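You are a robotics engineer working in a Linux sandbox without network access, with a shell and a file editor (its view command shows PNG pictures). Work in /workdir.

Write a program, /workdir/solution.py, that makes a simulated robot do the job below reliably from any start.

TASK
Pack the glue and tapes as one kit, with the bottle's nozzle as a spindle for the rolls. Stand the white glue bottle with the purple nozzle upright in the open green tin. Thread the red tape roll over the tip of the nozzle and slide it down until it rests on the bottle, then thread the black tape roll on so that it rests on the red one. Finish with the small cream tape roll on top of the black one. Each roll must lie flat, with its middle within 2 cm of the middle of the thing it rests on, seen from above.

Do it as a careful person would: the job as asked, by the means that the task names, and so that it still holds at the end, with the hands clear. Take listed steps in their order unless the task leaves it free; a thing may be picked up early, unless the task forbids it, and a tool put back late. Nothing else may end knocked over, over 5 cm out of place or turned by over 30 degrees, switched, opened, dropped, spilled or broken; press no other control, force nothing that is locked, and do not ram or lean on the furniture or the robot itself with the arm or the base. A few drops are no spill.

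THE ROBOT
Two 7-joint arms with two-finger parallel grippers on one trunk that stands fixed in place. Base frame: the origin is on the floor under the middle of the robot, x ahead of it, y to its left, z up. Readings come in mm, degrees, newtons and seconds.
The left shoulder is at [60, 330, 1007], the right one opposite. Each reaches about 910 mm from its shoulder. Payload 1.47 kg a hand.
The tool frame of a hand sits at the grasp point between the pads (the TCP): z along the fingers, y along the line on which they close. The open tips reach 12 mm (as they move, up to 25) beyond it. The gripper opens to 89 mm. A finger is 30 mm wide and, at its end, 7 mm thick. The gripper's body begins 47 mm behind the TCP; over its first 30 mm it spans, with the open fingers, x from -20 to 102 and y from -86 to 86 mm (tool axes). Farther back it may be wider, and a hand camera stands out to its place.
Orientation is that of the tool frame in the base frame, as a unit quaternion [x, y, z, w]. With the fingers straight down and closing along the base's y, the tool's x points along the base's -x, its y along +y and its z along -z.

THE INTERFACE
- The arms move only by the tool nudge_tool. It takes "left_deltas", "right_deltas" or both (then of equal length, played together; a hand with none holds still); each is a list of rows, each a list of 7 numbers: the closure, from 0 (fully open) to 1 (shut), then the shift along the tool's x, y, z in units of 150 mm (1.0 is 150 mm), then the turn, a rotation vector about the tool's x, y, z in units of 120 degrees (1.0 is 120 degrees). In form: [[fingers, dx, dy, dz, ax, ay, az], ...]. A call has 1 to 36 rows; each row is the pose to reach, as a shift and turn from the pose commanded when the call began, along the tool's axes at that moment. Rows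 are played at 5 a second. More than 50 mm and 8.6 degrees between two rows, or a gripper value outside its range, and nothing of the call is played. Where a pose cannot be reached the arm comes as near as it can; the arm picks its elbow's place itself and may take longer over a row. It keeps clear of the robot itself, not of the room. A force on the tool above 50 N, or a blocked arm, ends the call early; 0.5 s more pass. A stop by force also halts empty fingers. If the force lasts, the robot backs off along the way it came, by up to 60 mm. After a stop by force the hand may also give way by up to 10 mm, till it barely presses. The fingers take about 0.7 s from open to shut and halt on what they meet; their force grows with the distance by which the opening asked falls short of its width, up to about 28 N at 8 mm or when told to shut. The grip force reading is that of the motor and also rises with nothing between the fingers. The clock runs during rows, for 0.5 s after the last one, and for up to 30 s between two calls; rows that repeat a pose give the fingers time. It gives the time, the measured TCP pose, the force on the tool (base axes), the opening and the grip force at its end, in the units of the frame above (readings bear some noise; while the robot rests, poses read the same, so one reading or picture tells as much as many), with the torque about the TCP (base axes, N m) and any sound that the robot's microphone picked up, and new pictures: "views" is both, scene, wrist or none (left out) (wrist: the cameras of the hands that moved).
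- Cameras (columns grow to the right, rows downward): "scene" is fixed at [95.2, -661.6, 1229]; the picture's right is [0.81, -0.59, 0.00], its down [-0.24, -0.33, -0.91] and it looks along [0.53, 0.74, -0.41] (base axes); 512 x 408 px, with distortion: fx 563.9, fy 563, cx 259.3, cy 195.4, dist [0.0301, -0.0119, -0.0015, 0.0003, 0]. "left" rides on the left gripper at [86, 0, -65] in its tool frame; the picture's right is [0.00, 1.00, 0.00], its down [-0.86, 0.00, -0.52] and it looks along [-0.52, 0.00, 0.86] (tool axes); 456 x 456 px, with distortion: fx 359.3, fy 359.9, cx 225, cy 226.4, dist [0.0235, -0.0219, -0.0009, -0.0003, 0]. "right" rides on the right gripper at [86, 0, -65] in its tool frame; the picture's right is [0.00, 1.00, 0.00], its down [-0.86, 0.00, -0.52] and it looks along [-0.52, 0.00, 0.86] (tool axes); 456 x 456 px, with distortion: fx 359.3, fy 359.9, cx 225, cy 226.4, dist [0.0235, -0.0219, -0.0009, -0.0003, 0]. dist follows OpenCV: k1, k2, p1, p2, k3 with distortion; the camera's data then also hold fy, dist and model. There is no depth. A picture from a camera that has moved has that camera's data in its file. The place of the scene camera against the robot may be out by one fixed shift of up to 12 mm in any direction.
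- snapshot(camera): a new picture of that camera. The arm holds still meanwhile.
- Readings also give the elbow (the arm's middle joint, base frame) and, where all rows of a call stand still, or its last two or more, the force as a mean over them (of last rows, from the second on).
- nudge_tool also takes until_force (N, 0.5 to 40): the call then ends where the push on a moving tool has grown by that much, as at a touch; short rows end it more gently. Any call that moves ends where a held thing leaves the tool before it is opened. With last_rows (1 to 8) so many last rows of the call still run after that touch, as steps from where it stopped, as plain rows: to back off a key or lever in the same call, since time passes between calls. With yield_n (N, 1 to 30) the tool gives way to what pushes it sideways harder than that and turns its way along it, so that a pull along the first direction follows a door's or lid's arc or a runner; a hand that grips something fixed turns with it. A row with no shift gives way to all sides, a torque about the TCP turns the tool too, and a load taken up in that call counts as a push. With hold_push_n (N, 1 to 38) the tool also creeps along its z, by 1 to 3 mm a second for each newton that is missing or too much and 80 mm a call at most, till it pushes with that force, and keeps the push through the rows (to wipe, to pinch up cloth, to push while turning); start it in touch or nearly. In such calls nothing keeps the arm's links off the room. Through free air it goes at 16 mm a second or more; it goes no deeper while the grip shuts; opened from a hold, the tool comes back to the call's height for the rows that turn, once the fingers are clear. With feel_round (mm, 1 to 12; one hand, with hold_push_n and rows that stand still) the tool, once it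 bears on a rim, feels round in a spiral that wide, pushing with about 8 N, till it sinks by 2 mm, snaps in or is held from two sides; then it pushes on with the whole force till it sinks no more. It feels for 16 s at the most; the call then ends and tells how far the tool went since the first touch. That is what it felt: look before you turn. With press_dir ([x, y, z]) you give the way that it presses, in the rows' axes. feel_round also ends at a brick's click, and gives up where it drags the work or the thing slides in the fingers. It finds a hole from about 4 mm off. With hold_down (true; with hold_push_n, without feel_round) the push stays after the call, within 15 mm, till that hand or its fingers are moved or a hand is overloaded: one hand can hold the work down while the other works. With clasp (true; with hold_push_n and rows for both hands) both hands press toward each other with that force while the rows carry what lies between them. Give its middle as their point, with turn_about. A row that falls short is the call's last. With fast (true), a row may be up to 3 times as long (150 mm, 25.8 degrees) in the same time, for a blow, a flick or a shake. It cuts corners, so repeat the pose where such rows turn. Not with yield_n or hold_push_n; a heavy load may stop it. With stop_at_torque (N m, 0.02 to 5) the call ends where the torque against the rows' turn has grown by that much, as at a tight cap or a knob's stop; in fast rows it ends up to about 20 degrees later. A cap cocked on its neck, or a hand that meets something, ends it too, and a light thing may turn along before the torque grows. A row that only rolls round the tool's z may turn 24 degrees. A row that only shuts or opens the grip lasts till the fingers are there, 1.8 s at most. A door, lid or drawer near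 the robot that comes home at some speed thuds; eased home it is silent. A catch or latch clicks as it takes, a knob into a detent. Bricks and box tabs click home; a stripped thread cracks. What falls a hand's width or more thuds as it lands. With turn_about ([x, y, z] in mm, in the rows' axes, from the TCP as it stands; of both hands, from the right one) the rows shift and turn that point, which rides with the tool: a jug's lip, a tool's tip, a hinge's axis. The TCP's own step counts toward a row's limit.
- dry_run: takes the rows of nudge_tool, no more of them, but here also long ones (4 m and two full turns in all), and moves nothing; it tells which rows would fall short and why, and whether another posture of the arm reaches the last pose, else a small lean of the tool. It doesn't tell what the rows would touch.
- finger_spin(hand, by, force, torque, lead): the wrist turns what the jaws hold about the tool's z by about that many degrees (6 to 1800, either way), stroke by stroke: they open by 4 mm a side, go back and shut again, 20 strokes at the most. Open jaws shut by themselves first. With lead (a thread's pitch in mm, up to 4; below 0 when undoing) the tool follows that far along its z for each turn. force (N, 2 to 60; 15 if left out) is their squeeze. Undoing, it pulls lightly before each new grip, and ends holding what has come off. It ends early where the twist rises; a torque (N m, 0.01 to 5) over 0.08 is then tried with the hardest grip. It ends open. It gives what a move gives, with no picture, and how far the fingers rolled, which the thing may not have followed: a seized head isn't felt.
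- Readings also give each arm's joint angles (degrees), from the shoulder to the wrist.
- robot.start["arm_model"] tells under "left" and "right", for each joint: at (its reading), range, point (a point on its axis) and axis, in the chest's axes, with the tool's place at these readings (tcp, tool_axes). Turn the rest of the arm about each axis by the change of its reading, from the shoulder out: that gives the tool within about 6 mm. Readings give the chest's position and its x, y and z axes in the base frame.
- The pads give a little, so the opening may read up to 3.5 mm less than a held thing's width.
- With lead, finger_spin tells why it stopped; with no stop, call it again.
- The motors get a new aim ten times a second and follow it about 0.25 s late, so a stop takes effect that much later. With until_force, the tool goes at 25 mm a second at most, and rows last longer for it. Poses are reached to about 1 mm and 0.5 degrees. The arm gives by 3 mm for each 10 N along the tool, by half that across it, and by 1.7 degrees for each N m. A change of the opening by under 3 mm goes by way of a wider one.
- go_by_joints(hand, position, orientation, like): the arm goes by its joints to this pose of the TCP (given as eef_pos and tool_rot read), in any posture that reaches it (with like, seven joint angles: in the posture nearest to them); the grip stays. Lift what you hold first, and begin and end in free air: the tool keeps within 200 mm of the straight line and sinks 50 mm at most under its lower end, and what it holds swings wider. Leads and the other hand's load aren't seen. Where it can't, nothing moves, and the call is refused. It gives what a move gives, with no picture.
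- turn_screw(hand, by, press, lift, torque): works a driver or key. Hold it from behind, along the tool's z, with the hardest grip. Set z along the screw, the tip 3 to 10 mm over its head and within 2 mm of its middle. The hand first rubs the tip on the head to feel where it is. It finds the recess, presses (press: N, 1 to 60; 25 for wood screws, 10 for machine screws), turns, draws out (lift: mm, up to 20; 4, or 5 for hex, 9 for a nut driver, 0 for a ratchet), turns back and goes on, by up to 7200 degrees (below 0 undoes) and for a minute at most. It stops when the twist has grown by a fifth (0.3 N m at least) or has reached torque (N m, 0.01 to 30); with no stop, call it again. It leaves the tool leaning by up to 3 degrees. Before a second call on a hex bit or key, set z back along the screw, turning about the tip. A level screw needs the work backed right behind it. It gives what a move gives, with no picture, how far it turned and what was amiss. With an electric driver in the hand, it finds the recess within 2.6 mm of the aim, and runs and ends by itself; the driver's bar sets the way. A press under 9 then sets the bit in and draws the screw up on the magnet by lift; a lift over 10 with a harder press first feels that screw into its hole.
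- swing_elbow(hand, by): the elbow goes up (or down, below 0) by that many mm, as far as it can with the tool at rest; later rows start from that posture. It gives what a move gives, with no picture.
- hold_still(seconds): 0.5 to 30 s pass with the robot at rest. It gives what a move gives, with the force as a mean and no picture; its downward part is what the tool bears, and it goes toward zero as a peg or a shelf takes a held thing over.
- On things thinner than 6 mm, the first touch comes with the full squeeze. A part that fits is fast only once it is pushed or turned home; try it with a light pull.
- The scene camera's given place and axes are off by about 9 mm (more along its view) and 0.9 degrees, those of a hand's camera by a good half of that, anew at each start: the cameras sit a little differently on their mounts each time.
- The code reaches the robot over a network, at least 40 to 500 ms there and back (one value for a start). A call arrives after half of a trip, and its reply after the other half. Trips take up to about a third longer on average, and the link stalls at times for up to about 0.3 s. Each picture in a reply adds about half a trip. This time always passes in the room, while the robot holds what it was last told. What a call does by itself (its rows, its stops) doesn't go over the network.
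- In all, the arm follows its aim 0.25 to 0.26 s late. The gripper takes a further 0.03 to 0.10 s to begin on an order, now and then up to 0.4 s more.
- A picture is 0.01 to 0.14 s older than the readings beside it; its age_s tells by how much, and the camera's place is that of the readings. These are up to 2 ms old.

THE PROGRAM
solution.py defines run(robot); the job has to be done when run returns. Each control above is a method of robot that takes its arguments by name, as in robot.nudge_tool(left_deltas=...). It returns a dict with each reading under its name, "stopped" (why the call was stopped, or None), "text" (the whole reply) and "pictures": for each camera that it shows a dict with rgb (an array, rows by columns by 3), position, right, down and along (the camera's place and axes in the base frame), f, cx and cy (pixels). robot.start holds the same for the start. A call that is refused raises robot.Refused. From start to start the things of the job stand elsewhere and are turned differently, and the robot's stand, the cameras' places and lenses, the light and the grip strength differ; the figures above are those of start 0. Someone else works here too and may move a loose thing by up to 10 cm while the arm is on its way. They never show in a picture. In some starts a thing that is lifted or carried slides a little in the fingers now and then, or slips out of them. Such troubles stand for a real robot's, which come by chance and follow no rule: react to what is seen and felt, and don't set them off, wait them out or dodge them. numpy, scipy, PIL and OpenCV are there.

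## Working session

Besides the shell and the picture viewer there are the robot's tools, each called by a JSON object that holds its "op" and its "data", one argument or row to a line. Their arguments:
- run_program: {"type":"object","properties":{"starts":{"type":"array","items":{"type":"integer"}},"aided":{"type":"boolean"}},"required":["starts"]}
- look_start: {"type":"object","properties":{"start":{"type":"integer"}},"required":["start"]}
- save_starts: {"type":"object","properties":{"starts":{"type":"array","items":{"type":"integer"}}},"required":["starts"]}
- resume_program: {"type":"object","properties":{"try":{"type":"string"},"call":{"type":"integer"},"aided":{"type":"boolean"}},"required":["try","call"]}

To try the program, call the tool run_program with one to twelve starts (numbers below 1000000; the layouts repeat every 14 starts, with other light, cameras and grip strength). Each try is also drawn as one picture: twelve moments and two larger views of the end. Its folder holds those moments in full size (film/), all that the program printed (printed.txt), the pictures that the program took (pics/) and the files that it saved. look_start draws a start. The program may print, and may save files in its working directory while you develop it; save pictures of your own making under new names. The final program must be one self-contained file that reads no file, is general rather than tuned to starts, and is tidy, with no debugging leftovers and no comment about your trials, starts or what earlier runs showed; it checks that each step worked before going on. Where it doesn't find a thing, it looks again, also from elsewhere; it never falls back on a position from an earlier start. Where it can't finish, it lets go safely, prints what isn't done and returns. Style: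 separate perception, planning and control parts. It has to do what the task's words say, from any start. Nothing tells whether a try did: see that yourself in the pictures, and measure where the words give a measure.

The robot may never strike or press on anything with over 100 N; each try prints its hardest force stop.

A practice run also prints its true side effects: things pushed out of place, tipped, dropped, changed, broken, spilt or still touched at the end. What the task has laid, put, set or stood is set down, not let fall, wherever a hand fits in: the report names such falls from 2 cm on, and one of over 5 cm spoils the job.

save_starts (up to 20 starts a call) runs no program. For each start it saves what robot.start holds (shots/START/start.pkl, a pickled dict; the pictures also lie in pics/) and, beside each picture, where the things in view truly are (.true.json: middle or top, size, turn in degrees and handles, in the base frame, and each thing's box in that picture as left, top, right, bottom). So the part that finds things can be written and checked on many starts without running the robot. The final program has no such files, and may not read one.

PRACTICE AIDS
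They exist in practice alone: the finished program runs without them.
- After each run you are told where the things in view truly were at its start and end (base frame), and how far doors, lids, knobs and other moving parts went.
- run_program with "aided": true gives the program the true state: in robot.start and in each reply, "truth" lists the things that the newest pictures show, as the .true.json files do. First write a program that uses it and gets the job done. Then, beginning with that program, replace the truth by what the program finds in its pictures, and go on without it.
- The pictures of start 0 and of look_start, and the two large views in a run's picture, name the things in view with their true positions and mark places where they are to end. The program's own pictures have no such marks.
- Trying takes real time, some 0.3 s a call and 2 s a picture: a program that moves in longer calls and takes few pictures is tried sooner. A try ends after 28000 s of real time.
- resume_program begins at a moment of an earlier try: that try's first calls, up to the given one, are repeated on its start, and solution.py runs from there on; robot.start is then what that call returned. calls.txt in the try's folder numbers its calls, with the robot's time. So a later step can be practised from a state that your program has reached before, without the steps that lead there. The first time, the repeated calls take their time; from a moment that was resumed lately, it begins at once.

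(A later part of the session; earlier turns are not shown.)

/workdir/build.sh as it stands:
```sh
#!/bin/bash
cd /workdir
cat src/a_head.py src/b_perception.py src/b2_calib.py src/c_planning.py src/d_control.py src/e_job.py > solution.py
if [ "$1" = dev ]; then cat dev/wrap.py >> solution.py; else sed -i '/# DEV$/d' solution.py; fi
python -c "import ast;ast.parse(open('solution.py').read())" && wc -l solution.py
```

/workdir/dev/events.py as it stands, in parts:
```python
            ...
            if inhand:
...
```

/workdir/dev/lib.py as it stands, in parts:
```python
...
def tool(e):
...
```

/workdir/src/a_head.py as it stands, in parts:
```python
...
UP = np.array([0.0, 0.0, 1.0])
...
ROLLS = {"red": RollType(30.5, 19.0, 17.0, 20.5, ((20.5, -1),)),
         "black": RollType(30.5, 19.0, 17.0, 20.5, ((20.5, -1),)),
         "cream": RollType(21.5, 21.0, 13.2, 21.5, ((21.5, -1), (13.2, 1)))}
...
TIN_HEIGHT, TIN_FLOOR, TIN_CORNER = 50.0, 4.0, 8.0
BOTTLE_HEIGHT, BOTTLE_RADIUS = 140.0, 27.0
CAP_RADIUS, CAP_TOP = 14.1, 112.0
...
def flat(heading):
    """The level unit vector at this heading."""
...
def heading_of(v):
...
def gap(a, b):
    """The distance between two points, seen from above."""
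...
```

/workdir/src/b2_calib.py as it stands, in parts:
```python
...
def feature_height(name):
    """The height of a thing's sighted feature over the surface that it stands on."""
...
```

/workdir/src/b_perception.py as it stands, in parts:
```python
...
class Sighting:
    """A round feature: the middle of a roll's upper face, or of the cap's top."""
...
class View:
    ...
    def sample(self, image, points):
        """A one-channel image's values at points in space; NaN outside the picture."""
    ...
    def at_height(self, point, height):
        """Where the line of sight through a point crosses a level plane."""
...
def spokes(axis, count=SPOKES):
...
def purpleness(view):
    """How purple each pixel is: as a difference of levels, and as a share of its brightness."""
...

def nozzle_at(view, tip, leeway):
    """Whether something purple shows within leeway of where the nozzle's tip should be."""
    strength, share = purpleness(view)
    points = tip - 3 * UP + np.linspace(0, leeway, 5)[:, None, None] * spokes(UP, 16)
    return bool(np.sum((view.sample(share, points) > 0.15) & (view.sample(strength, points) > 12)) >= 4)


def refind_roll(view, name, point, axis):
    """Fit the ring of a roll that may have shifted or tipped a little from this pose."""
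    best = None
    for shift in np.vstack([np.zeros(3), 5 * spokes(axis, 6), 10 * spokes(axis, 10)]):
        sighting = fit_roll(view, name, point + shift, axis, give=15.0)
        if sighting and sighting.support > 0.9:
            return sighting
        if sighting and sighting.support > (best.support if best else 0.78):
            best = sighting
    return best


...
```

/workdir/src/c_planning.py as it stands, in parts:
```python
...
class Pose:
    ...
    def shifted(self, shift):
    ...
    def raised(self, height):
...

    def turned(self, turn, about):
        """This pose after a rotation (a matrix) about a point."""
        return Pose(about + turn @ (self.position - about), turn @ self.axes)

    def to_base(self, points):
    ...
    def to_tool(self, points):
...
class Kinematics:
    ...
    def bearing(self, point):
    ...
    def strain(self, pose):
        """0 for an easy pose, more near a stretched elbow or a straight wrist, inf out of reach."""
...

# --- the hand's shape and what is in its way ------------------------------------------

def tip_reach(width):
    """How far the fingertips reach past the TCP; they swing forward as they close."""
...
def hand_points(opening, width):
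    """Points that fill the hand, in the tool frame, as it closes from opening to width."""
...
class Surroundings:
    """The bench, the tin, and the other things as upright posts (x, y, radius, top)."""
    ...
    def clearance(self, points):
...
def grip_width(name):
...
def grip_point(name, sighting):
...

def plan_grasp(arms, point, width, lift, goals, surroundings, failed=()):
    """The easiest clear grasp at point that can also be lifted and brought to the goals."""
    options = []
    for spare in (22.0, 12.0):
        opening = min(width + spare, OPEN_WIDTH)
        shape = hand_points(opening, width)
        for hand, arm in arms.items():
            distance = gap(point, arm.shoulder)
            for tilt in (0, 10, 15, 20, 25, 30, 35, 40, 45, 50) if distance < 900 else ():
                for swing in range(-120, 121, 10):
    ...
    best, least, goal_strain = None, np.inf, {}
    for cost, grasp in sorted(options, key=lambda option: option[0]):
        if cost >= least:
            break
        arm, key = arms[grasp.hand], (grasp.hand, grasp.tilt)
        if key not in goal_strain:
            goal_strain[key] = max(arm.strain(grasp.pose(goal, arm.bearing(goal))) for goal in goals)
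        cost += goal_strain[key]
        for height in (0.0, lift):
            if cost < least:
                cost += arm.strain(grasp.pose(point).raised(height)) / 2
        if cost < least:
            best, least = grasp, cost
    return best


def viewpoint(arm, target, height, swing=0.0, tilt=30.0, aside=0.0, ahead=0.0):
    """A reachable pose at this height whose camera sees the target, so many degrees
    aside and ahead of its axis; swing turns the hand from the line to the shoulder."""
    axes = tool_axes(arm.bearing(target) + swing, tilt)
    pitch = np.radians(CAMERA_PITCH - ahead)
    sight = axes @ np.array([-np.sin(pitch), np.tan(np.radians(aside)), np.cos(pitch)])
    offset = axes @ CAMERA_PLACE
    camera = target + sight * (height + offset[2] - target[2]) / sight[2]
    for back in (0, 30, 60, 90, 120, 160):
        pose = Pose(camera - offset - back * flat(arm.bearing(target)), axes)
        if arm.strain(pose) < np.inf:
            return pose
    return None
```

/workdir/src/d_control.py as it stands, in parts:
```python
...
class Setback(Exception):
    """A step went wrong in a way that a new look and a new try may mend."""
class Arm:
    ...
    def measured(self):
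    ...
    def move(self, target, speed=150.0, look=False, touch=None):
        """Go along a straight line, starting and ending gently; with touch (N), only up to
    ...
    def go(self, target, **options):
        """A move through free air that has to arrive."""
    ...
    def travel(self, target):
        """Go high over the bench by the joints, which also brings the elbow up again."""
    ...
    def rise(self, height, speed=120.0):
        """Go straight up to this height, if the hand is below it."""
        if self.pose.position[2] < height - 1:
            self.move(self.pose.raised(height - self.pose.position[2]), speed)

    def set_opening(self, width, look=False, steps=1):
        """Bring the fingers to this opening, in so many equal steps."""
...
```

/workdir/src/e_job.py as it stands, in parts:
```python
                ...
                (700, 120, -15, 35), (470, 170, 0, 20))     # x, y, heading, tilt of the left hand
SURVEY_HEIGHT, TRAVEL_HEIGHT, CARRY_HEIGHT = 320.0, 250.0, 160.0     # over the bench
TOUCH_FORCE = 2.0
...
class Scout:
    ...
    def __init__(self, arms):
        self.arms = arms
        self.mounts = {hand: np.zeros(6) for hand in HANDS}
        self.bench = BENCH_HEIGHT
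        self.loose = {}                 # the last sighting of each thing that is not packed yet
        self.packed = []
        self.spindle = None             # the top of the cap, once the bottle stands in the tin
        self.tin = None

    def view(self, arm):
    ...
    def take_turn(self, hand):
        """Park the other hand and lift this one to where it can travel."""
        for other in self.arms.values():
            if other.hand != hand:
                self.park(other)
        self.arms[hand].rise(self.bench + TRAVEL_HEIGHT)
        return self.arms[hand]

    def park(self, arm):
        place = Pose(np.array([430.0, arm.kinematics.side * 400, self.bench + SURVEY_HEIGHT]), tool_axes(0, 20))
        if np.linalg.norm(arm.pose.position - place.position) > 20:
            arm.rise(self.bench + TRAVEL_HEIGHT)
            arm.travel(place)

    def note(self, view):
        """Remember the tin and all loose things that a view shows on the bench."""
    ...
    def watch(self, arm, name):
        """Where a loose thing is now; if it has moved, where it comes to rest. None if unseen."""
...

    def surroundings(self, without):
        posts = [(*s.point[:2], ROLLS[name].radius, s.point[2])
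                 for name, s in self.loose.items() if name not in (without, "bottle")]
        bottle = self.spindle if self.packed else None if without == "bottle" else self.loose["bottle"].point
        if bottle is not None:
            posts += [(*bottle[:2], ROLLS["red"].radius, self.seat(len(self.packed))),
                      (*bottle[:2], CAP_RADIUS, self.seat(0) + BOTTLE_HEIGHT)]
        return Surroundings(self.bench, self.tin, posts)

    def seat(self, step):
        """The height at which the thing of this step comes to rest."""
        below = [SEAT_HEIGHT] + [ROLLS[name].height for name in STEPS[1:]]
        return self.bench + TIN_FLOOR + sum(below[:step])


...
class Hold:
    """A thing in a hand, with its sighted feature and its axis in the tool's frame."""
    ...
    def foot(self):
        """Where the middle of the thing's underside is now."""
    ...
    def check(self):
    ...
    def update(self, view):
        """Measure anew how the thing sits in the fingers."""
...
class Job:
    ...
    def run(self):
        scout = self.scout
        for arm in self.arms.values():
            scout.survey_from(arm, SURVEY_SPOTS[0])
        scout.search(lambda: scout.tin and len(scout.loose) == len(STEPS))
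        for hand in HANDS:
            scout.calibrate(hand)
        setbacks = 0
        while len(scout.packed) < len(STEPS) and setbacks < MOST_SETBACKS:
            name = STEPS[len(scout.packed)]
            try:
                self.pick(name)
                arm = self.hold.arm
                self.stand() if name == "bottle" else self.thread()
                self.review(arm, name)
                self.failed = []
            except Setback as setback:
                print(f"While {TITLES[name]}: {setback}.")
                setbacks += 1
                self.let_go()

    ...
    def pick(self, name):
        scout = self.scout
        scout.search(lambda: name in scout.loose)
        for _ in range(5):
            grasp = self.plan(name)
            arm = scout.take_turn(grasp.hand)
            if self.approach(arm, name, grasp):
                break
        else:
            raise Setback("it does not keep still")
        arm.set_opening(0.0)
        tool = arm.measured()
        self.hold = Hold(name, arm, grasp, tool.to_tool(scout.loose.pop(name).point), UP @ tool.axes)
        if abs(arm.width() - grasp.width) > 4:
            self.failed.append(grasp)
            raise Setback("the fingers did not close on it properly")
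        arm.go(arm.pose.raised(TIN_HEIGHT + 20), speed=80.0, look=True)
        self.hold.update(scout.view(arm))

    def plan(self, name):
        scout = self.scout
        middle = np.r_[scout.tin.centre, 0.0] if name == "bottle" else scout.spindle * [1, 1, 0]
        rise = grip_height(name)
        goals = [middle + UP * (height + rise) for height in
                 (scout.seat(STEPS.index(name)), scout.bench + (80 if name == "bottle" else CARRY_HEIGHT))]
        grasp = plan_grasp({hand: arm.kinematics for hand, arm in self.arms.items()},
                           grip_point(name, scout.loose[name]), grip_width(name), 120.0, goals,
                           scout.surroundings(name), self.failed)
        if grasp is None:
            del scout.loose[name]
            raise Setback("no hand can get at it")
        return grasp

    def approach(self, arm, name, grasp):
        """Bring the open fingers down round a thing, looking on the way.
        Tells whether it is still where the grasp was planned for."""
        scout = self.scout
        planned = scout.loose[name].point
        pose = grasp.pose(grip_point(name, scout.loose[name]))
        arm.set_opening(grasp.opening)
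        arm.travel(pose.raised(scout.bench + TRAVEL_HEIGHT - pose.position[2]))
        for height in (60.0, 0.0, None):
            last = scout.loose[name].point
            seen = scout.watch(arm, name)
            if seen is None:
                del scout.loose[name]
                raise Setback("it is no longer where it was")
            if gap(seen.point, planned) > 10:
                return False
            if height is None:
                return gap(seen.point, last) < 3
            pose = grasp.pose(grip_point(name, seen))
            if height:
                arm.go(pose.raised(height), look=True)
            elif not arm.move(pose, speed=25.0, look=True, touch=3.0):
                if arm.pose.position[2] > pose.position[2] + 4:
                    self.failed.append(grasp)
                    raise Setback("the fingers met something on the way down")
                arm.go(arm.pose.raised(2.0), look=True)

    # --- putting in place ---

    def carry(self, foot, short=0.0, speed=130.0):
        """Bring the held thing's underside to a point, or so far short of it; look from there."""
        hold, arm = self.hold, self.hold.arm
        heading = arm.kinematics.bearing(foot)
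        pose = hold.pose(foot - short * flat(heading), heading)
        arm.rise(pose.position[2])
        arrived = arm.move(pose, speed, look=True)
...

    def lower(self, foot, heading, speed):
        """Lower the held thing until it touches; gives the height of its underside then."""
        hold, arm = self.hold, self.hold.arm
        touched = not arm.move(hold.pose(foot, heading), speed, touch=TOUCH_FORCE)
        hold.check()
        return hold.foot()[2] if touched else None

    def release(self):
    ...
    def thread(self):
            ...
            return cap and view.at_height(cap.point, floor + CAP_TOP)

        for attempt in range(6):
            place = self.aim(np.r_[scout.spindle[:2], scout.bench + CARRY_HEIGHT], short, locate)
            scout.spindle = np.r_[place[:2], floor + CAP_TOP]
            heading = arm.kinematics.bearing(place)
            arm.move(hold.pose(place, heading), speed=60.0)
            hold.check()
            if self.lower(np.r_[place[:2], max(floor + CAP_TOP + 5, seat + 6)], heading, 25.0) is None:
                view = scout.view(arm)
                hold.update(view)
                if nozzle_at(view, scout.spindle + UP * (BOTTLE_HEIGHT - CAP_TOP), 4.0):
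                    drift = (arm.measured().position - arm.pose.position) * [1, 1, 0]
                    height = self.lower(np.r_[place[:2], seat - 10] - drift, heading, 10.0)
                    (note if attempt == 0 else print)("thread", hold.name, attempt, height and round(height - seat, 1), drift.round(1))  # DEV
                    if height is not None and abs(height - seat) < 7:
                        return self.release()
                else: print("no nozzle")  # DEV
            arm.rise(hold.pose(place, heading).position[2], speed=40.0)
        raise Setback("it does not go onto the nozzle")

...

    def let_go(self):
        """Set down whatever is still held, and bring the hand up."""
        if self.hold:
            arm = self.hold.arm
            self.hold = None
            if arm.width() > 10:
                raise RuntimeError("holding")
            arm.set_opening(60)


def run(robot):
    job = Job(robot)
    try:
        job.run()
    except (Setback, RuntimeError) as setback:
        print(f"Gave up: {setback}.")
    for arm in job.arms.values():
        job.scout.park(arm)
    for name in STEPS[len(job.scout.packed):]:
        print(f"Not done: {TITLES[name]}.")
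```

```bash
cd /workdir; python - <<'EOF'
s=open('src/c_planning.py').read()
s=s.replace('''

# --- the hand's shape''','''
    def within_reach(self, pose):
        """The pose, drawn back toward the shoulder as far as it takes to reach it; or None."""
        for back in range(0, 200, 20):
            nearer = pose.shifted(-back * flat(self.bearing(pose.position)))
            if self.strain(nearer) < np.inf:
                return nearer
        return None


# --- the hand's shape''',1)
i=s.index('    for back in (0, 30, 60, 90, 120, 160):')
s=s[:i]+'    return arm.within_reach(Pose(camera - offset, axes))\n'
s=s.replace('def plan_grasp(arms, point, width, lift, goals,','def plan_grasp(arms, point, width, lifted, goals,')
s=s.replace('''    """The easiest clear grasp at point that can also be lifted and brought to the goals."""''','''    """The easiest clear grasp at point that can also be lifted to a height and brought to the goals."""''')
s=s.replace('''        for height in (0.0, lift):
            if cost < least:
                cost += arm.strain(grasp.pose(point).raised(height)) / 2''','''        for pose in (grasp.pose(point), grasp.pose(point).at_height(lifted)):
            if cost < least:
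                cost += arm.strain(pose) / 2''')
s=s.replace('''    def turned(self, turn, about):''','''    def at_height(self, height):
        return self.raised(height - self.position[2])

    def turned(self, turn, about):''')
open('src/c_planning.py','w').write(s)

s=open('src/d_control.py').read()
s=s.replace("self.move(self.pose.raised(height - self.pose.position[2]), speed)","self.move(self.pose.at_height(height), speed)")
open('src/d_control.py','w').write(s)

s=open('src/b_perception.py').read()
i=s.index('def nozzle_at'); j=s.index('def refind_roll')
s=s[:i]+'''def nozzle_at(view, point):
    """Whether something purple shows close to where a point of the nozzle should be."""
    strength, share = purpleness(view)
    points = point + np.linspace(1, 6, 6)[:, None, None] * spokes(UP, 16)
    return bool(np.sum((view.sample(share, points) > 0.16) & (view.sample(strength, points) > 8)) >= 6)


'''+s[j:]
open('src/b_perception.py','w').write(s)

s=open('src/e_job.py').read()
s=s.replace("SURVEY_HEIGHT, TRAVEL_HEIGHT, CARRY_HEIGHT = 320.0, 250.0, 160.0     # over the bench",
'''SURVEY_HEIGHT, TRAVEL_HEIGHT = 320.0, 250.0         # of a hand over the bench
CLEAR_HEIGHT = 190.0                                # where the fingers pass over the nozzle
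CARRY_HEIGHT = 160.0                                # where a roll's underside does''')
s=s.replace('''        self.arms[hand].rise(self.bench + TRAVEL_HEIGHT)
        return self.arms[hand]
''','''        self.lift(self.arms[hand])
        return self.arms[hand]

    def lift(self, arm):
        arm.rise(self.bench + CLEAR_HEIGHT)
        if arm.pose.position[2] < self.bench + TRAVEL_HEIGHT - 5:
            high = arm.pose.at_height(self.bench + TRAVEL_HEIGHT)
            arm.move(arm.kinematics.within_reach(high) or high)
''')
s=s.replace('''            arm.rise(self.bench + TRAVEL_HEIGHT)
            arm.travel(place)''','''            self.lift(arm)
            arm.travel(place)''')
s=s.replace('''        self.packed = []
''','''        self.spots = []                 # places on the bench from which things were taken
        self.packed = []
''',1)
i=s.index('    def surroundings(self'); j=s.index('    def seat(self')
s=s[:i]+'''    def surroundings(self, without):
        posts = [(*s.point[:2], ROLLS[name].radius, s.point[2])
                 for name, s in self.loose.items() if name not in (without, "bottle")]
        if self.packed:
            posts += [(*self.spindle[:2], ROLLS["red"].radius, self.seat(len(self.packed))),
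                      (*self.spindle[:2], CAP_RADIUS, self.seat(0) + BOTTLE_HEIGHT)]
        return Surroundings(self.bench, self.tin, posts)

'''+s[j:]
s=s.replace('''        self.hold = Hold(name, arm, grasp, tool.to_tool(scout.loose.pop(name).point), UP @ tool.axes)
''','''        taken = scout.loose.pop(name)
        self.hold = Hold(name, arm, grasp, tool.to_tool(taken.point), taken.axis @ tool.axes)
        scout.spots.append(np.r_[taken.point[:2], scout.bench])
''')
s=s.replace("grip_width(name), 120.0, goals,","grip_width(name), scout.bench + CLEAR_HEIGHT, goals,")
i=s.index('    def approach(self'); j=s.index('    # --- putting in place')
s=s[:i]+'''    def approach(self, arm, name, grasp):
        """Bring the open fingers down round a thing, looking on the way.
        Tells whether it is still where the grasp was planned for."""
        scout = self.scout
        planned = scout.loose[name].point
        pose = grasp.pose(grip_point(name, scout.loose[name]))
        above = arm.kinematics.within_reach(pose.at_height(scout.bench + TRAVEL_HEIGHT))
        arm.set_opening(grasp.opening)
        arm.travel(above)
        seen = scout.watch(arm, name)
        if seen is None:
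            del scout.loose[name]
            raise Setback("it is no longer where it was")
        if gap(seen.point, planned) > 10:
            return False
        pose = grasp.pose(grip_point(name, seen))
        if gap(above.position, pose.position) > 15:
            arm.go(pose.at_height(scout.bench + CLEAR_HEIGHT))
        arm.go(pose.raised(60.0), look=True)
        seen = scout.watch(arm, name)
        if seen is None or gap(seen.point, planned) > 10:
            return False
        pose = grasp.pose(grip_point(name, seen))
        if not arm.move(pose, speed=25.0, look=True, touch=3.0):
            arm.go(arm.pose.raised(2.0), look=True)
        last = scout.note(scout.view(arm)).get(name)
        if last is None or gap(last.point, seen.point) > 4:
            return False
        if arm.pose.position[2] > pose.position[2] + 6:
            self.failed.append(grasp)
            return False
        return True

'''+s[j:]
i=s.index('            if self.lower(np.r_[place[:2], max(floor'); j=s.index('            arm.rise(hold.pose(place, heading)')
s=s[:i]+'''            ready = np.r_[place[:2], max(floor + CAP_TOP + 5, seat + 6)]
            if self.lower(ready, heading, 25.0, look=True) is None:
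                hold.update(scout.view(arm))
                ready[:2] -= (arm.measured().position - arm.pose.position)[:2]
                height = self.lower(ready, heading, 10.0) or self.lower(np.r_[ready[:2], seat - 10], heading, 10.0, look=True)
                (note if attempt == 0 else print)("thread", hold.name, attempt, height and round(height - seat, 1), (ready - place).round(1))  # DEV
                through = np.r_[place[:2], min(seat + ROLLS[hold.name].height, floor + BOTTLE_HEIGHT - 3)]
                if height is not None and abs(height - seat) < 7 and nozzle_at(scout.view(arm), through):
                    return self.release()
'''+s[j:]
s=s.replace('''    def lower(self, foot, heading, speed):''','''    def lower(self, foot, heading, speed, look=False):''').replace("speed, touch=TOUCH_FORCE)","speed, look, touch=TOUCH_FORCE)")
i=s.index('    def let_go(self)'); j=s.index('def run(robot)')
s=s[:i]+'''    def put_aside(self):
        """Set the held thing down on a free spot of the bench."""
        scout, hold, arm = self.scout, self.hold, self.hold.arm
        ring = 38 * spokes(UP, 12) + 5 * UP
        for spot in sorted(scout.spots, key=lambda spot: gap(spot, hold.foot())):
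            heading = arm.kinematics.bearing(spot)
            pose = hold.pose(spot, heading)
            points = np.vstack([spot + ring, pose.to_base(hand_points(hold.grasp.opening, hold.grasp.width))])
            if scout.surroundings(hold.name).clearance(points) > 2 and arm.kinematics.strain(pose) < np.inf:
                self.carry(spot + UP * (CARRY_HEIGHT if scout.packed else TIN_HEIGHT + 20))
                self.lower(spot + 15 * UP, heading, 25.0) or self.lower(spot - 15 * UP, heading, 10.0)
                scout.loose[hold.name] = Sighting(spot + UP * feature_height(hold.name), UP, 1.0)
                return self.release()
        self.lower(np.r_[hold.foot()[:2], scout.bench - 15], heading_of(arm.pose.axes @ [1, 0, 1]), 15.0)
        self.release()

    def let_go(self):
        """Leave the hands empty: whatever is still held is set down, not dropped."""
        if self.hold is None:
            return
        arm = self.hold.arm
        try:
            self.hold.check()
            if self.hold.foot()[2] < self.scout.bench + 8:
                return self.release()
            self.put_aside()
        except Setback:
            arm.set_opening(self.hold.grasp.opening)
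            self.hold = None


'''+s[j:]
s=s.replace("except (Setback, RuntimeError) as setback:","except Setback as setback:")
open('src/e_job.py','w').write(s)
EOF
./build.sh dev
```

```text
1300 solution.py
```

{"op": "run_program", "data": {
  "starts": [12,19,20,21,22,23,24,25,26,27,28,29],
  "aided": true
}}

```text
start 12: the program ran to its end; ended at 1200 s after 474 calls; force stops 0; side effects: tape red on the floor; picture: runs/011_start12/film.png
truly, at the start (base frame, mm): glue bottle middle [819.0, -393.0, 820.0], turned -106.0 degrees; battery tin top [625.0, 189.0, 754.0], turned 113.0 degrees; insulating tape middle [838.0, 255.0, 759.0], turned 101.0 degrees; insulating tape middle [632.0, 410.0, 759.0], turned 15.0 degrees; paper tape roll middle [599.0, -56.0, 760.0], turned -124.0 degrees; battery tin middle [625.0, 189.0, 775.0], turned 113.0 degrees
truly, at the end (base frame, mm): glue bottle middle [625.0, 190.0, 824.0], turned -59.0 degrees; insulating tape middle [594.0, 239.0, 9.0], turned 126.0 degrees; insulating tape middle [632.0, 410.0, 759.0], turned 15.0 degrees; paper tape roll middle [599.0, -56.0, 760.0], turned -124.0 degrees; battery tin middle [625.0, 189.0, 775.0], turned 113.0 degrees
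truly, parts that move: transmitter power switch slides from 0 (shut) to 8 (open) mm: 0 at the start, 0 to 0 on the way, 0 at the end; bind button slides from 0 (shut) to 2 (open) mm: -0 at the start, -0 to -0 on the way, -0 at the end; front right motor turns from 0 (shut) to 360 (open) degrees: -0 at the start, -0 to -0 on the way, -0 at the end; yaw trim slider slides from -8 (shut) to 8 (open) mm: -0 at the start, -0 to -0 on the way, -0 at the end; roll trim slider slides from -8 (shut) to 8 (open) mm: -0 at the start, -0 to -0 on the way, -0 at the end; pitch stick turns from 0 (shut) to 24 (open) degrees: 0 at the start, 0 to 0 on the way, 0 at the end; roll gimbal turns from 0 (shut) to 24 (open) degrees: -0 at the start, -0 to -0 on the way, -0 at the end; pitch trim slider slides from -8 (shut) to 8 (open) mm: -0 at the start, -0 to -0 on the way, -0 at the end
While threading the red roll onto the bottle: the place for it does not keep still.
While threading the red roll onto the bottle: the place for it does not keep still.
While threading the red roll onto the bottle: the place for it does not keep still.
While threading the red roll onto the bottle: the place for it does not keep still.
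While threading the red roll onto the bottle: the place for it does not keep still.
While threading the red roll onto the bottle: not all things are to be seen.
While threading the red roll onto the bottle: not all things are to be seen.
While threading the red roll onto the bottle: not all things are to be seen.
While threading the red roll onto the bottle: not all things are to be seen.
While threading the red roll onto the bottle: not all things are to be seen.
While threading the red roll onto the bottle: not all things are to be seen.
While threading the red roll onto the bottle: not all things are to be seen.
Not done: threading the red roll onto the bottle.
Not done: threading the black roll onto the red one.
Not done: laying the cream roll on the black one.

start 19: the program ran to its end; ended at 261 s after 95 calls; force stops 0; side effects: none; picture: runs/011_start19/film.png
truly, at the start (base frame, mm): glue bottle middle [640.0, -120.0, 820.0], turned 93.0 degrees; battery tin top [645.0, 33.0, 754.0], turned 15.0 degrees; insulating tape middle [788.0, 250.0, 759.0], turned 110.0 degrees; insulating tape middle [613.0, 321.0, 759.0], turned -153.0 degrees; paper tape roll middle [725.0, -306.0, 760.0], turned -112.0 degrees; battery tin middle [645.0, 33.0, 775.0], turned 15.0 degrees
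truly, at the end (base frame, mm): glue bottle middle [645.0, 34.0, 824.0], turned 105.0 degrees; insulating tape middle [645.0, 34.0, 844.0], turned 84.0 degrees; insulating tape middle [646.0, 34.0, 864.0], turned -179.0 degrees; paper tape roll middle [644.0, 33.0, 884.0], turned -82.0 degrees
truly, parts that move: transmitter power switch slides from 0 (shut) to 8 (open) mm: 0 at the start, 0 to 0 on the way, 0 at the end; roll trim slider slides from -8 (shut) to 8 (open) mm: -0 at the start, -0 to -0 on the way, -0 at the end; bind button slides from 0 (shut) to 2 (open) mm: -0 at the start, -0 to -0 on the way, -0 at the end; pitch stick turns from 0 (shut) to 24 (open) degrees: 0 at the start, 0 to 0 on the way, 0 at the end; roll gimbal turns from 0 (shut) to 24 (open) degrees: -0 at the start, -0 to -0 on the way, -0 at the end; sprung minus contact slides from 0 (shut) to 5 (open) mm: -0 at the start, -0 to -0 on the way, -0 at the end; test button slides from 0 (shut) to 3 (open) mm: -0 at the start, -0 to -0 on the way, -0 at the end; yaw trim slider slides from -8 (shut) to 8 (open) mm: -0 at the start, -0 to -0 on the way, -0 at the end

start 20: the program ran to its end; ended at 287 s after 105 calls; force stops 0; side effects: none; picture: runs/011_start20/film.png
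truly, at the start (base frame, mm): glue bottle middle [803.0, -406.0, 820.0], turned 103.0 degrees; battery tin top [720.0, 20.0, 754.0], turned -90.0 degrees; insulating tape middle [596.0, 106.0, 759.0], turned -110.0 degrees; insulating tape middle [858.0, 306.0, 759.0], turned 62.0 degrees; paper tape roll middle [570.0, -190.0, 760.0], turned 6.0 degrees
truly, at the end (base frame, mm): glue bottle middle [720.0, 18.0, 824.0], turned 137.0 degrees; insulating tape middle [720.0, 18.0, 845.0], turned -112.0 degrees; insulating tape middle [720.0, 19.0, 864.0], turned 39.0 degrees; paper tape roll middle [719.0, 18.0, 884.0], turned 20.0 degrees
truly, parts that move: transmitter power switch slides from 0 (shut) to 8 (open) mm: 0 at the start, 0 to 0 on the way, 0 at the end; roll trim slider slides from -8 (shut) to 8 (open) mm: -0 at the start, -0 to -0 on the way, -0 at the end; pitch stick turns from 0 (shut) to 24 (open) degrees: 0 at the start, 0 to 0 on the way, 0 at the end; roll gimbal turns from 0 (shut) to 24 (open) degrees: -0 at the start, -0 to -0 on the way, -0 at the end; pitch trim slider slides from -8 (shut) to 8 (open) mm: -0 at the start, -0 to -0 on the way, -0 at the end; right channel knob turns from 0 (shut) to 270 (open) degrees: 0 at the start, 0 to 0 on the way, 0 at the end; sprung minus contact slides from 0 (shut) to 5 (open) mm: -0 at the start, -0 to -0 on the way, -0 at the end; test button slides from 0 (shut) to 3 (open) mm: -0 at the start, -0 to -0 on the way, -0 at the end

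start 21: the program ran to its end; ended at 274 s after 105 calls; force stops 0; side effects: none; picture: runs/011_start21/film.png
truly, at the start (base frame, mm): glue bottle middle [706.0, -168.0, 820.0], turned 56.0 degrees; battery tin top [685.0, 24.0, 754.0], turned 130.0 degrees; insulating tape middle [605.0, 352.0, 759.0], turned -69.0 degrees; insulating tape middle [719.0, 455.0, 759.0], turned 11.0 degrees; paper tape roll middle [673.0, -317.0, 760.0], turned 163.0 degrees
truly, at the end (base frame, mm): glue bottle middle [686.0, 24.0, 824.0], turned 71.0 degrees; battery tin top [685.0, 24.0, 754.0], turned 130.0 degrees; insulating tape middle [686.0, 24.0, 845.0], turned -103.0 degrees; insulating tape middle [687.0, 25.0, 864.0], turned -25.0 degrees; paper tape roll middle [686.0, 25.0, 884.0], turned -168.0 degrees
truly, parts that move: transmitter power switch slides from 0 (shut) to 8 (open) mm: 0 at the start, 0 to 0 on the way, 0 at the end; roll trim slider slides from -8 (shut) to 8 (open) mm: -0 at the start, -0 to -0 on the way, -0 at the end; sprung minus contact slides from 0 (shut) to 5 (open) mm: -0 at the start, -0 to -0 on the way, -0 at the end

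start 22: the program ran to its end; ended at 296 s after 114 calls; force stops 0; side effects: none; picture: runs/011_start22/film.png
truly, at the start (base frame, mm): glue bottle middle [608.0, -388.0, 820.0], turned 176.0 degrees; battery tin top [532.0, -96.0, 754.0], turned -178.0 degrees; insulating tape middle [495.0, 66.0, 759.0], turned 18.0 degrees; insulating tape middle [642.0, 119.0, 759.0], turned -129.0 degrees; paper tape roll middle [582.0, -308.0, 760.0], turned -130.0 degrees; battery tin middle [532.0, -96.0, 775.0], turned -178.0 degrees
truly, at the end (base frame, mm): glue bottle middle [533.0, -95.0, 824.0], turned -145.0 degrees; battery tin top [532.0, -96.0, 754.0], turned -178.0 degrees; insulating tape middle [533.0, -95.0, 845.0], turned 8.0 degrees; insulating tape middle [534.0, -95.0, 864.0], turned -143.0 degrees; paper tape roll middle [534.0, -95.0, 884.0], turned -107.0 degrees; battery tin middle [532.0, -96.0, 775.0], turned -178.0 degrees
truly, parts that move: transmitter power switch slides from 0 (shut) to 8 (open) mm: 0 at the start, 0 to 0 on the way, 0 at the end; roll trim slider slides from -8 (shut) to 8 (open) mm: -0 at the start, -0 to -0 on the way, -0 at the end; yaw trim slider slides from -8 (shut) to 8 (open) mm: -0 at the start, -0 to -0 on the way, -0 at the end; pitch stick turns from 0 (shut) to 24 (open) degrees: 0 at the start, 0 to 0 on the way, 0 at the end; pitch trim slider slides from -8 (shut) to 8 (open) mm: -0 at the start, -0 to -0 on the way, -0 at the end; throttle stick turns from -24 (shut) to 24 (open) degrees: -24 at the start, -24 to -24 on the way, -24 at the end; throttle trim slider slides from -8 (shut) to 8 (open) mm: -0 at the start, -0 to -0 on the way, -0 at the end; roll gimbal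 turns from 0 (shut) to 24 (open) degrees: -0 at the start, -0 to -0 on the way, -0 at the end
hold changed red [-2.5  1.4 -3. ] 0.5 1.0
hold changed black [-1.7  0.1 -2.8] 0.5 1.0
While threading the black roll onto the red one: the black one is not between the fingers.
hold changed black [-1.8 -0.2 -2.5] 0.5 1.0
hold unseen cream

start 23: the program ran to its end; ended at 239 s after 94 calls; force stops 0; side effects: none; picture: runs/011_start23/film.png
truly, at the start (base frame, mm): glue bottle middle [626.0, -53.0, 820.0], turned 173.0 degrees; battery tin top [713.0, 91.0, 754.0], turned 90.0 degrees; insulating tape middle [648.0, 357.0, 759.0], turned 65.0 degrees; insulating tape middle [615.0, 246.0, 759.0], turned -137.0 degrees; paper tape roll middle [653.0, -151.0, 760.0], turned -136.0 degrees
truly, at the end (base frame, mm): glue bottle middle [713.0, 91.0, 824.0], turned 180.0 degrees; insulating tape middle [713.0, 92.0, 845.0], turned 42.0 degrees; insulating tape middle [714.0, 91.0, 864.0], turned -148.0 degrees; paper tape roll middle [713.0, 91.0, 884.0], turned -120.0 degrees
truly, parts that move: transmitter power switch slides from 0 (shut) to 8 (open) mm: 0 at the start, 0 to 0 on the way, 0 at the end; front left motor turns from 0 (shut) to 360 (open) degrees: 0 at the start, 0 to 0 on the way, 0 at the end; front right motor turns from 0 (shut) to 360 (open) degrees: -0 at the start, -0 to -0 on the way, -0 at the end; pitch stick turns from 0 (shut) to 24 (open) degrees: 0 at the start, 0 to 0 on the way, 0 at the end; right channel knob turns from 0 (shut) to 270 (open) degrees: 0 at the start, 0 to 0 on the way, 0 at the end; throttle stick turns from -24 (shut) to 24 (open) degrees: -24 at the start, -24 to -24 on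 the way, -24 at the end; antenna turns from 0 (shut) to 90 (open) degrees: 0 at the start, 0 to 0 on the way, 0 at the end; left channel knob turns from 0 (shut) to 270 (open) degrees: 0 at the start, 0 to 0 on the way, 0 at the end

start 24: the program ran to its end; ended at 270 s after 103 calls; force stops 0; side effects: none; picture: runs/011_start24/film.png
truly, at the start (base frame, mm): glue bottle middle [827.0, -253.0, 820.0], turned -6.0 degrees; battery tin top [674.0, 28.0, 754.0], turned 116.0 degrees; insulating tape middle [720.0, 222.0, 759.0], turned 12.0 degrees; insulating tape middle [723.0, 428.0, 759.0], turned -92.0 degrees; paper tape roll middle [759.0, -270.0, 760.0], turned -166.0 degrees; battery tin middle [674.0, 28.0, 775.0], turned 116.0 degrees
truly, at the end (base frame, mm): glue bottle middle [689.0, 32.0, 824.0], turned 17.0 degrees; battery tin top [674.0, 28.0, 754.0], turned 116.0 degrees; insulating tape middle [689.0, 32.0, 845.0], turned -4.0 degrees; insulating tape middle [689.0, 32.0, 864.0], turned -120.0 degrees; paper tape roll middle [688.0, 32.0, 884.0], turned -143.0 degrees
truly, parts that move: transmitter power switch slides from 0 (shut) to 8 (open) mm: 0 at the start, 0 to 0 on the way, 0 at the end; pitch stick turns from 0 (shut) to 24 (open) degrees: 0 at the start, 0 to 0 on the way, 0 at the end; roll gimbal turns from 0 (shut) to 24 (open) degrees: -0 at the start, -0 to -0 on the way, -0 at the end; right channel knob turns from 0 (shut) to 270 (open) degrees: 0 at the start, 0 to 0 on the way, 0 at the end; antenna turns from 0 (shut) to 90 (open) degrees: 0 at the start, 0 to 0 on the way, 0 at the end; bind button slides from 0 (shut) to 2 (open) mm: -0 at the start, -0 to -0 on the way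, -0 at the end; sprung minus contact slides from 0 (shut) to 5 (open) mm: -0 at the start, -0 to -0 on the way, -0 at the end
hold changed bottle [ 0.7 -0.5 -0.5] 7.5 0.63
hold changed cream [ 1.  -1.7  2.5] 0.7 1.0

start 25: the program ran to its end; ended at 312 s after 124 calls; force stops 0; side effects: none; picture: runs/011_start25/film.png
truly, at the start (base frame, mm): glue bottle middle [668.0, -79.0, 820.0], turned -65.0 degrees; battery tin top [525.0, 64.0, 754.0], turned 20.0 degrees; insulating tape middle [580.0, 314.0, 759.0], turned 139.0 degrees; insulating tape middle [640.0, 454.0, 759.0], turned -107.0 degrees; paper tape roll middle [594.0, -70.0, 760.0], turned 28.0 degrees; battery tin middle [525.0, 64.0, 775.0], turned 20.0 degrees; kitchen scale tare button middle [818.0, -536.0, 769.0], slid to -0.0 (shut 0.0, open 2.0)
truly, at the end (base frame, mm): glue bottle middle [526.0, 64.0, 824.0], turned -44.0 degrees; battery tin top [525.0, 64.0, 754.0], turned 20.0 degrees; insulating tape middle [526.0, 65.0, 844.0], turned 112.0 degrees; insulating tape middle [527.0, 64.0, 863.0], turned -146.0 degrees; paper tape roll middle [526.0, 64.0, 884.0], turned 40.0 degrees
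truly, parts that move: kitchen scale tare button slides from 0 (shut) to 2 (open) mm: -0 at the start, -0 to -0 on the way, -0 at the end; transmitter power switch slides from 0 (shut) to 8 (open) mm: 0 at the start, 0 to 0 on the way, 0 at the end; roll trim slider slides from -8 (shut) to 8 (open) mm: -0 at the start, -0 to -0 on the way, -0 at the end; bind button slides from 0 (shut) to 2 (open) mm: -0 at the start, -0 to -0 on the way, -0 at the end; pitch stick turns from 0 (shut) to 24 (open) degrees: 0 at the start, 0 to 0 on the way, 0 at the end; roll gimbal turns from 0 (shut) to 24 (open) degrees: -0 at the start, -0 to -0 on the way, -0 at the end; front right motor turns from 0 (shut) to 360 (open) degrees: -0 at the start, -0 to -0 on the way, -0 at the end; yaw trim slider slides from -8 (shut) to 8 (open) mm: -0 at the start, -0 to -0 on the way, -0 at the end
While standing the glue bottle in the tin: the bottle one is not between the fingers.
hold changed cream [-2.9 -0.8  2. ] 0.2 1.0

start 26: the program ran to its end; ended at 326 s after 110 calls; force stops 0; side effects: none; picture: runs/011_start26/film.png
truly, at the start (base frame, mm): glue bottle middle [819.0, -393.0, 820.0], turned -106.0 degrees; battery tin top [625.0, 189.0, 754.0], turned 113.0 degrees; insulating tape middle [838.0, 255.0, 759.0], turned 101.0 degrees; insulating tape middle [632.0, 410.0, 759.0], turned 15.0 degrees; paper tape roll middle [599.0, -56.0, 760.0], turned -124.0 degrees; battery tin middle [625.0, 189.0, 775.0], turned 113.0 degrees
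truly, at the end (base frame, mm): glue bottle middle [627.0, 188.0, 824.0], turned -59.0 degrees; battery tin top [625.0, 189.0, 754.0], turned 113.0 degrees; insulating tape middle [627.0, 188.0, 845.0], turned 93.0 degrees; insulating tape middle [628.0, 188.0, 864.0], turned -6.0 degrees; paper tape roll middle [628.0, 188.0, 884.0], turned -104.0 degrees; battery tin middle [625.0, 189.0, 775.0], turned 113.0 degrees
truly, parts that move: transmitter power switch slides from 0 (shut) to 8 (open) mm: 0 at the start, 0 to 0 on the way, 0 at the end; yaw trim slider slides from -8 (shut) to 8 (open) mm: -0 at the start, -0 to -0 on the way, -0 at the end; pitch stick turns from 0 (shut) to 24 (open) degrees: 0 at the start, 0 to 0 on the way, 0 at the end; roll gimbal turns from 0 (shut) to 24 (open) degrees: -0 at the start, -0 to -0 on the way, -0 at the end; sprung minus contact slides from 0 (shut) to 5 (open) mm: -0 at the start, -0 to -0 on the way, -0 at the end; kitchen scale tare button slides from 0 (shut) to 2 (open) mm: -0 at the start, -0 to -0 on the way, -0 at the end; throttle trim slider slides from -8 (shut) to 8 (open) mm: -0 at the start, -0 to -0 on the way, -0 at the end; right channel knob turns from 0 (shut) to 270 (open) degrees: 0 at the start, 0 to 0 on the way, 0 at the end
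While laying the cream roll on the black one: it is no longer where it was.

start 27: the program ran to its end; ended at 325 s after 106 calls; force stops 0; side effects: none; picture: runs/011_start27/film.png
truly, at the start (base frame, mm): glue bottle middle [723.0, -466.0, 820.0], turned 110.0 degrees; battery tin top [682.0, -139.0, 754.0], turned -122.0 degrees; insulating tape middle [869.0, 171.0, 759.0], turned -8.0 degrees; insulating tape middle [662.0, 149.0, 759.0], turned 118.0 degrees; paper tape roll middle [730.0, -353.0, 760.0], turned 41.0 degrees
truly, at the end (base frame, mm): glue bottle middle [683.0, -138.0, 824.0], turned 139.0 degrees; insulating tape middle [683.0, -138.0, 845.0], turned -33.0 degrees; insulating tape middle [683.0, -139.0, 864.0], turned 98.0 degrees; paper tape roll middle [683.0, -138.0, 884.0], turned 59.0 degrees
truly, parts that move: transmitter power switch slides from 0 (shut) to 8 (open) mm: 0 at the start, 0 to 0 on the way, 0 at the end; front right motor turns from 0 (shut) to 360 (open) degrees: -0 at the start, -0 to -0 on the way, -0 at the end; front left motor turns from 0 (shut) to 360 (open) degrees: 0 at the start, 0 to 0 on the way, 0 at the end; yaw trim slider slides from -8 (shut) to 8 (open) mm: -0 at the start, -0 to -0 on the way, -0 at the end; roll trim slider slides from -8 (shut) to 8 (open) mm: -0 at the start, -0 to -0 on the way, -0 at the end; throttle trim slider slides from -8 (shut) to 8 (open) mm: -0 at the start, -0 to -0 on the way, -0 at the end; pitch stick turns from 0 (shut) to 24 (open) degrees: 0 at the start, 0 to 0 on the way, 0 at the end; pitch trim slider slides from -8 (shut) to 8 (open) mm: -0 at the start, -0 to -0 on the way, -0 at the end

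start 28: the program ran to its end; ended at 262 s after 106 calls; force stops 0; side effects: none; picture: runs/011_start28/film.png
truly, at the start (base frame, mm): glue bottle middle [535.0, -128.0, 820.0], turned -100.0 degrees; battery tin top [597.0, 68.0, 754.0], turned 46.0 degrees; insulating tape middle [617.0, 265.0, 759.0], turned 96.0 degrees; insulating tape middle [733.0, 253.0, 759.0], turned 41.0 degrees; paper tape roll middle [610.0, -310.0, 760.0], turned 150.0 degrees; battery tin middle [597.0, 68.0, 775.0], turned 46.0 degrees
truly, at the end (base frame, mm): glue bottle middle [597.0, 68.0, 824.0], turned -87.0 degrees; insulating tape middle [598.0, 68.0, 845.0], turned 75.0 degrees; insulating tape middle [598.0, 68.0, 864.0], turned 21.0 degrees; paper tape roll middle [597.0, 68.0, 884.0], turned -176.0 degrees
truly, parts that move: transmitter power switch slides from 0 (shut) to 8 (open) mm: 0 at the start, 0 to 0 on the way, 0 at the end; roll trim slider slides from -8 (shut) to 8 (open) mm: -0 at the start, -0 to -0 on the way, -0 at the end; front right motor turns from 0 (shut) to 360 (open) degrees: -0 at the start, -0 to -0 on the way, -0 at the end; pitch stick turns from 0 (shut) to 24 (open) degrees: 0 at the start, 0 to 0 on the way, 0 at the end; yaw trim slider slides from -8 (shut) to 8 (open) mm: -0 at the start, -0 to -0 on the way, -0 at the end; pitch trim slider slides from -8 (shut) to 8 (open) mm: -0 at the start, -0 to -0 on the way, -0 at the end; roll gimbal turns from 0 (shut) to 24 (open) degrees: -0 at the start, -0 to -0 on the way, -0 at the end; bind button slides from 0 (shut) to 2 (open) mm: -0 at the start, -0 to -0 on the way, -0 at the end

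start 29: the program ran to its end; ended at 268 s after 93 calls; force stops 0; side effects: none; picture: runs/011_start29/film.png
truly, at the start (base frame, mm): glue bottle middle [490.0, -40.0, 820.0], turned 35.0 degrees; battery tin top [620.0, 20.0, 754.0], turned -90.0 degrees; insulating tape middle [711.0, 336.0, 759.0], turned 84.0 degrees; insulating tape middle [547.0, 154.0, 759.0], turned 94.0 degrees; paper tape roll middle [514.0, 39.0, 760.0], turned -171.0 degrees; battery tin middle [620.0, 20.0, 775.0], turned -90.0 degrees
truly, at the end (base frame, mm): glue bottle middle [621.0, 20.0, 824.0], turned 34.0 degrees; battery tin top [620.0, 20.0, 754.0], turned -90.0 degrees; insulating tape middle [621.0, 20.0, 845.0], turned 54.0 degrees; insulating tape middle [623.0, 20.0, 864.0], turned 96.0 degrees; paper tape roll middle [621.0, 21.0, 884.0], turned 173.0 degrees
truly, parts that move: transmitter power switch slides from 0 (shut) to 8 (open) mm: 0 at the start, 0 to 0 on the way, 0 at the end; roll trim slider slides from -8 (shut) to 8 (open) mm: -0 at the start, -0 to -0 on the way, -0 at the end; front right motor turns from 0 (shut) to 360 (open) degrees: -0 at the start, -0 to -0 on the way, -0 at the end; pitch stick turns from 0 (shut) to 24 (open) degrees: 0 at the start, 0 to 0 on the way, 0 at the end; yaw trim slider slides from -8 (shut) to 8 (open) mm: -0 at the start, -0 to -0 on the way, -0 at the end; pitch trim slider slides from -8 (shut) to 8 (open) mm: -0 at the start, -0 to -0 on the way, -0 at the end; roll gimbal turns from 0 (shut) to 24 (open) degrees: -0 at the start, -0 to -0 on the way, -0 at the end; bind button slides from 0 (shut) to 2 (open) mm: -0 at the start, -0 to -0 on the way, -0 at the end
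```

```bash
cd /workdir; python dev/events.py runs/011_* | cut -c1-400; grep -m1 -B8 -A4 'keep still' runs/011_start12/trace.txt | grep -v '^      T'| cut -c1-200; echo; grep -m1 -B34 -A1 'not all things' runs/011_start12/trace.txt | grep -v '^      T'| cut -c1-200 | head -3;  grep -n 'thud\|sound\|left the' runs/011_*/trace.txt | cut -c1-300
```

```text
011_start12 #41(approach z778) red moved 87; #86 red LOST at [878. 332. 759.] tilt0; #120 red LOST at [878. 333. 759.] tilt0; #154 red LOST at [878. 332. 759.] tilt0; #190 red LOST at [878. 332. 759.] tilt0; #224 red LOST at [594. 239.   9.] tilt0
011_start19 
011_start20 #48(approach z783) red moved 55
011_start21 #46(approach z778) red moved 85
011_start22 #35 bottle SLID [-1. -1.  3.] tilt0; #73 black LOST at [627.  99. 759.] tilt0
011_start23 
011_start24 #34 bottle SLID [-0.  1. -0.] tilt7; #64(approach z836) black moved 71
011_start25 #82(approach z778) black moved 53
011_start26 #88(approach z841) cream moved 19; #89(watch z841) cream moved 55
011_start27 
011_start28 #46(approach z778) red moved 76
011_start29 
#73 thread/aim/carry l t240.4 [525, 214, 1027] w61.2 Fz-0.2 pic
#74 thread/aim/carry l t242.7 [565, 205, 938] w61.2 Fz-0.8 pic
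#75 aim/carry/rise l t244.7 [566, 204, 1029] w61.2 Fz0.3
#76 thread/aim/carry l t246.0 [526, 215, 1028] w61.2 Fz-0.3 pic
>>> While threading the red roll onto the bottle: the place for it does not keep still.
#77 let_go/put_aside/carry l t250.5 [873, 332, 937] w61.2 Fz1.0 pic
#78 let_go/put_aside/lower l t257.5 [873, 332, 792] w61.2 Fz-0.1

#224 survey_from/view/picture l t588.2 [620, 255, 1070] w82.1 Fz0.8 pic
#225 take_turn/park/travel l t593.0 [430, 401, 1070] w82.1 Fz0.2
#226 search/survey_from/travel r t595.4 [620, -255, 1070] w51.0 Fz0.2
runs/011_start12/trace.txt:363:#219 put_aside/release/set_opening l t582.5 [526, 216, 829] w82.1 Fz0.3 heard:thud
runs/011_start22/trace.txt:100:#73 thread/aim/carry l t214.9 [532, -6, 939] w0.2 Fz0.3 STOP stopped in row 8 (left hand): the held thing left the tool; the comman heard:thud pic
```

```bash
cd /workdir; grep -B7 -A6 'not between' runs/011_start22/trace.txt runs/011_start25/trace.txt -h | cut -c1-220
```

```text
#71 pick l t211.2 [640, 120, 849] w60.8 Fz1.0 pic
      T glu [533, -95, 824] t0 | ins [533, -95, 845] t1 | ins [642, 119, 830] t0 | pap [582, -308, 760] t0 | bat [532, -96, 775] t0
>>> hold changed black [-1.7  0.1 -2.8] 0.5 1.0
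#72 aim/carry/rise l t212.8 [639, 120, 941] w60.8 Fz-0.2
      T glu [533, -95, 824] t0 | ins [533, -95, 845] t1 | ins [641, 119, 922] t0 | pap [582, -308, 760] t0 | bat [532, -96, 775] t0
#73 thread/aim/carry l t214.9 [532, -6, 939] w0.2 Fz0.3 STOP stopped in row 8 (left hand): the held thing left the tool; the comman heard:thud pic
      T glu [533, -95, 824] t0 | ins [533, -95, 845] t1 | ins [627, 99, 759] t0 | pap [582, -308, 760] t0 | bat [532, -96, 775] t0
>>> While threading the black roll onto the red one: the black one is not between the fingers.
#74 <module>/let_go/set_opening l t216.5 [534, -4, 940] w82.7 Fz0.3
#75 take_turn/lift/rise l t217.4 [534, -4, 941] w82.7 Fz0.1
#76 search/take_turn/lift l t218.6 [533, -4, 1001] w82.7 Fz0.3
#77 search/survey_from/travel l t220.0 [620, 256, 1071] w82.7 Fz1.0
#78 survey_from/view/picture l t220.0 [620, 256, 1071] w82.7 Fz1.0 pic
#79 pick/approach/set_opening l t223.4 [620, 255, 1071] w82.7 Fz0.0
--
#27 pick/approach/set_opening r t109.5 [562, -26, 1001] w51.8 Fz0.0
#28 pick/approach/travel r t110.9 [662, -82, 1001] w51.8 Fz-1.0
#29 watch/view/picture r t110.9 [662, -82, 1001] w51.8 Fz-1.0 pic
#30 pick/approach r t114.9 [662, -82, 933] w51.8 Fz-0.1 pic
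#31 pick/approach r t120.7 [662, -82, 872] w51.8 Fz1.3 pic
#32 <module>/pick/set_opening r t124.0 [662, -81, 873] w29.5 Fz0.6
#33 pick r t125.7 [661, -82, 943] w0.0 Fz1.3 pic
>>> While standing the glue bottle in the tin: the bottle one is not between the fingers.
#34 <module>/let_go/set_opening r t127.0 [661, -82, 943] w52.1 Fz-0.1
#35 take_turn/park/lift r t128.0 [661, -82, 1002] w52.1 Fz-0.6
#36 take_turn/park/travel r t129.9 [430, -400, 1071] w52.1 Fz-0.7
      T glu [668, -79, 820] t0 | ins [580, 314, 759] t0 | ins [640, 454, 759] t0 | pap [594, -70, 760] t0
#37 search/survey_from/travel l t132.1 [619, 256, 1071] w88.9 Fz-0.1
      T glu [668, -79, 820] t0 | ins [580, 314, 759] t0 | ins [640, 454, 759] t0 | pap [594, -70, 760] t0 | bat [525, 64, 775] t0
```

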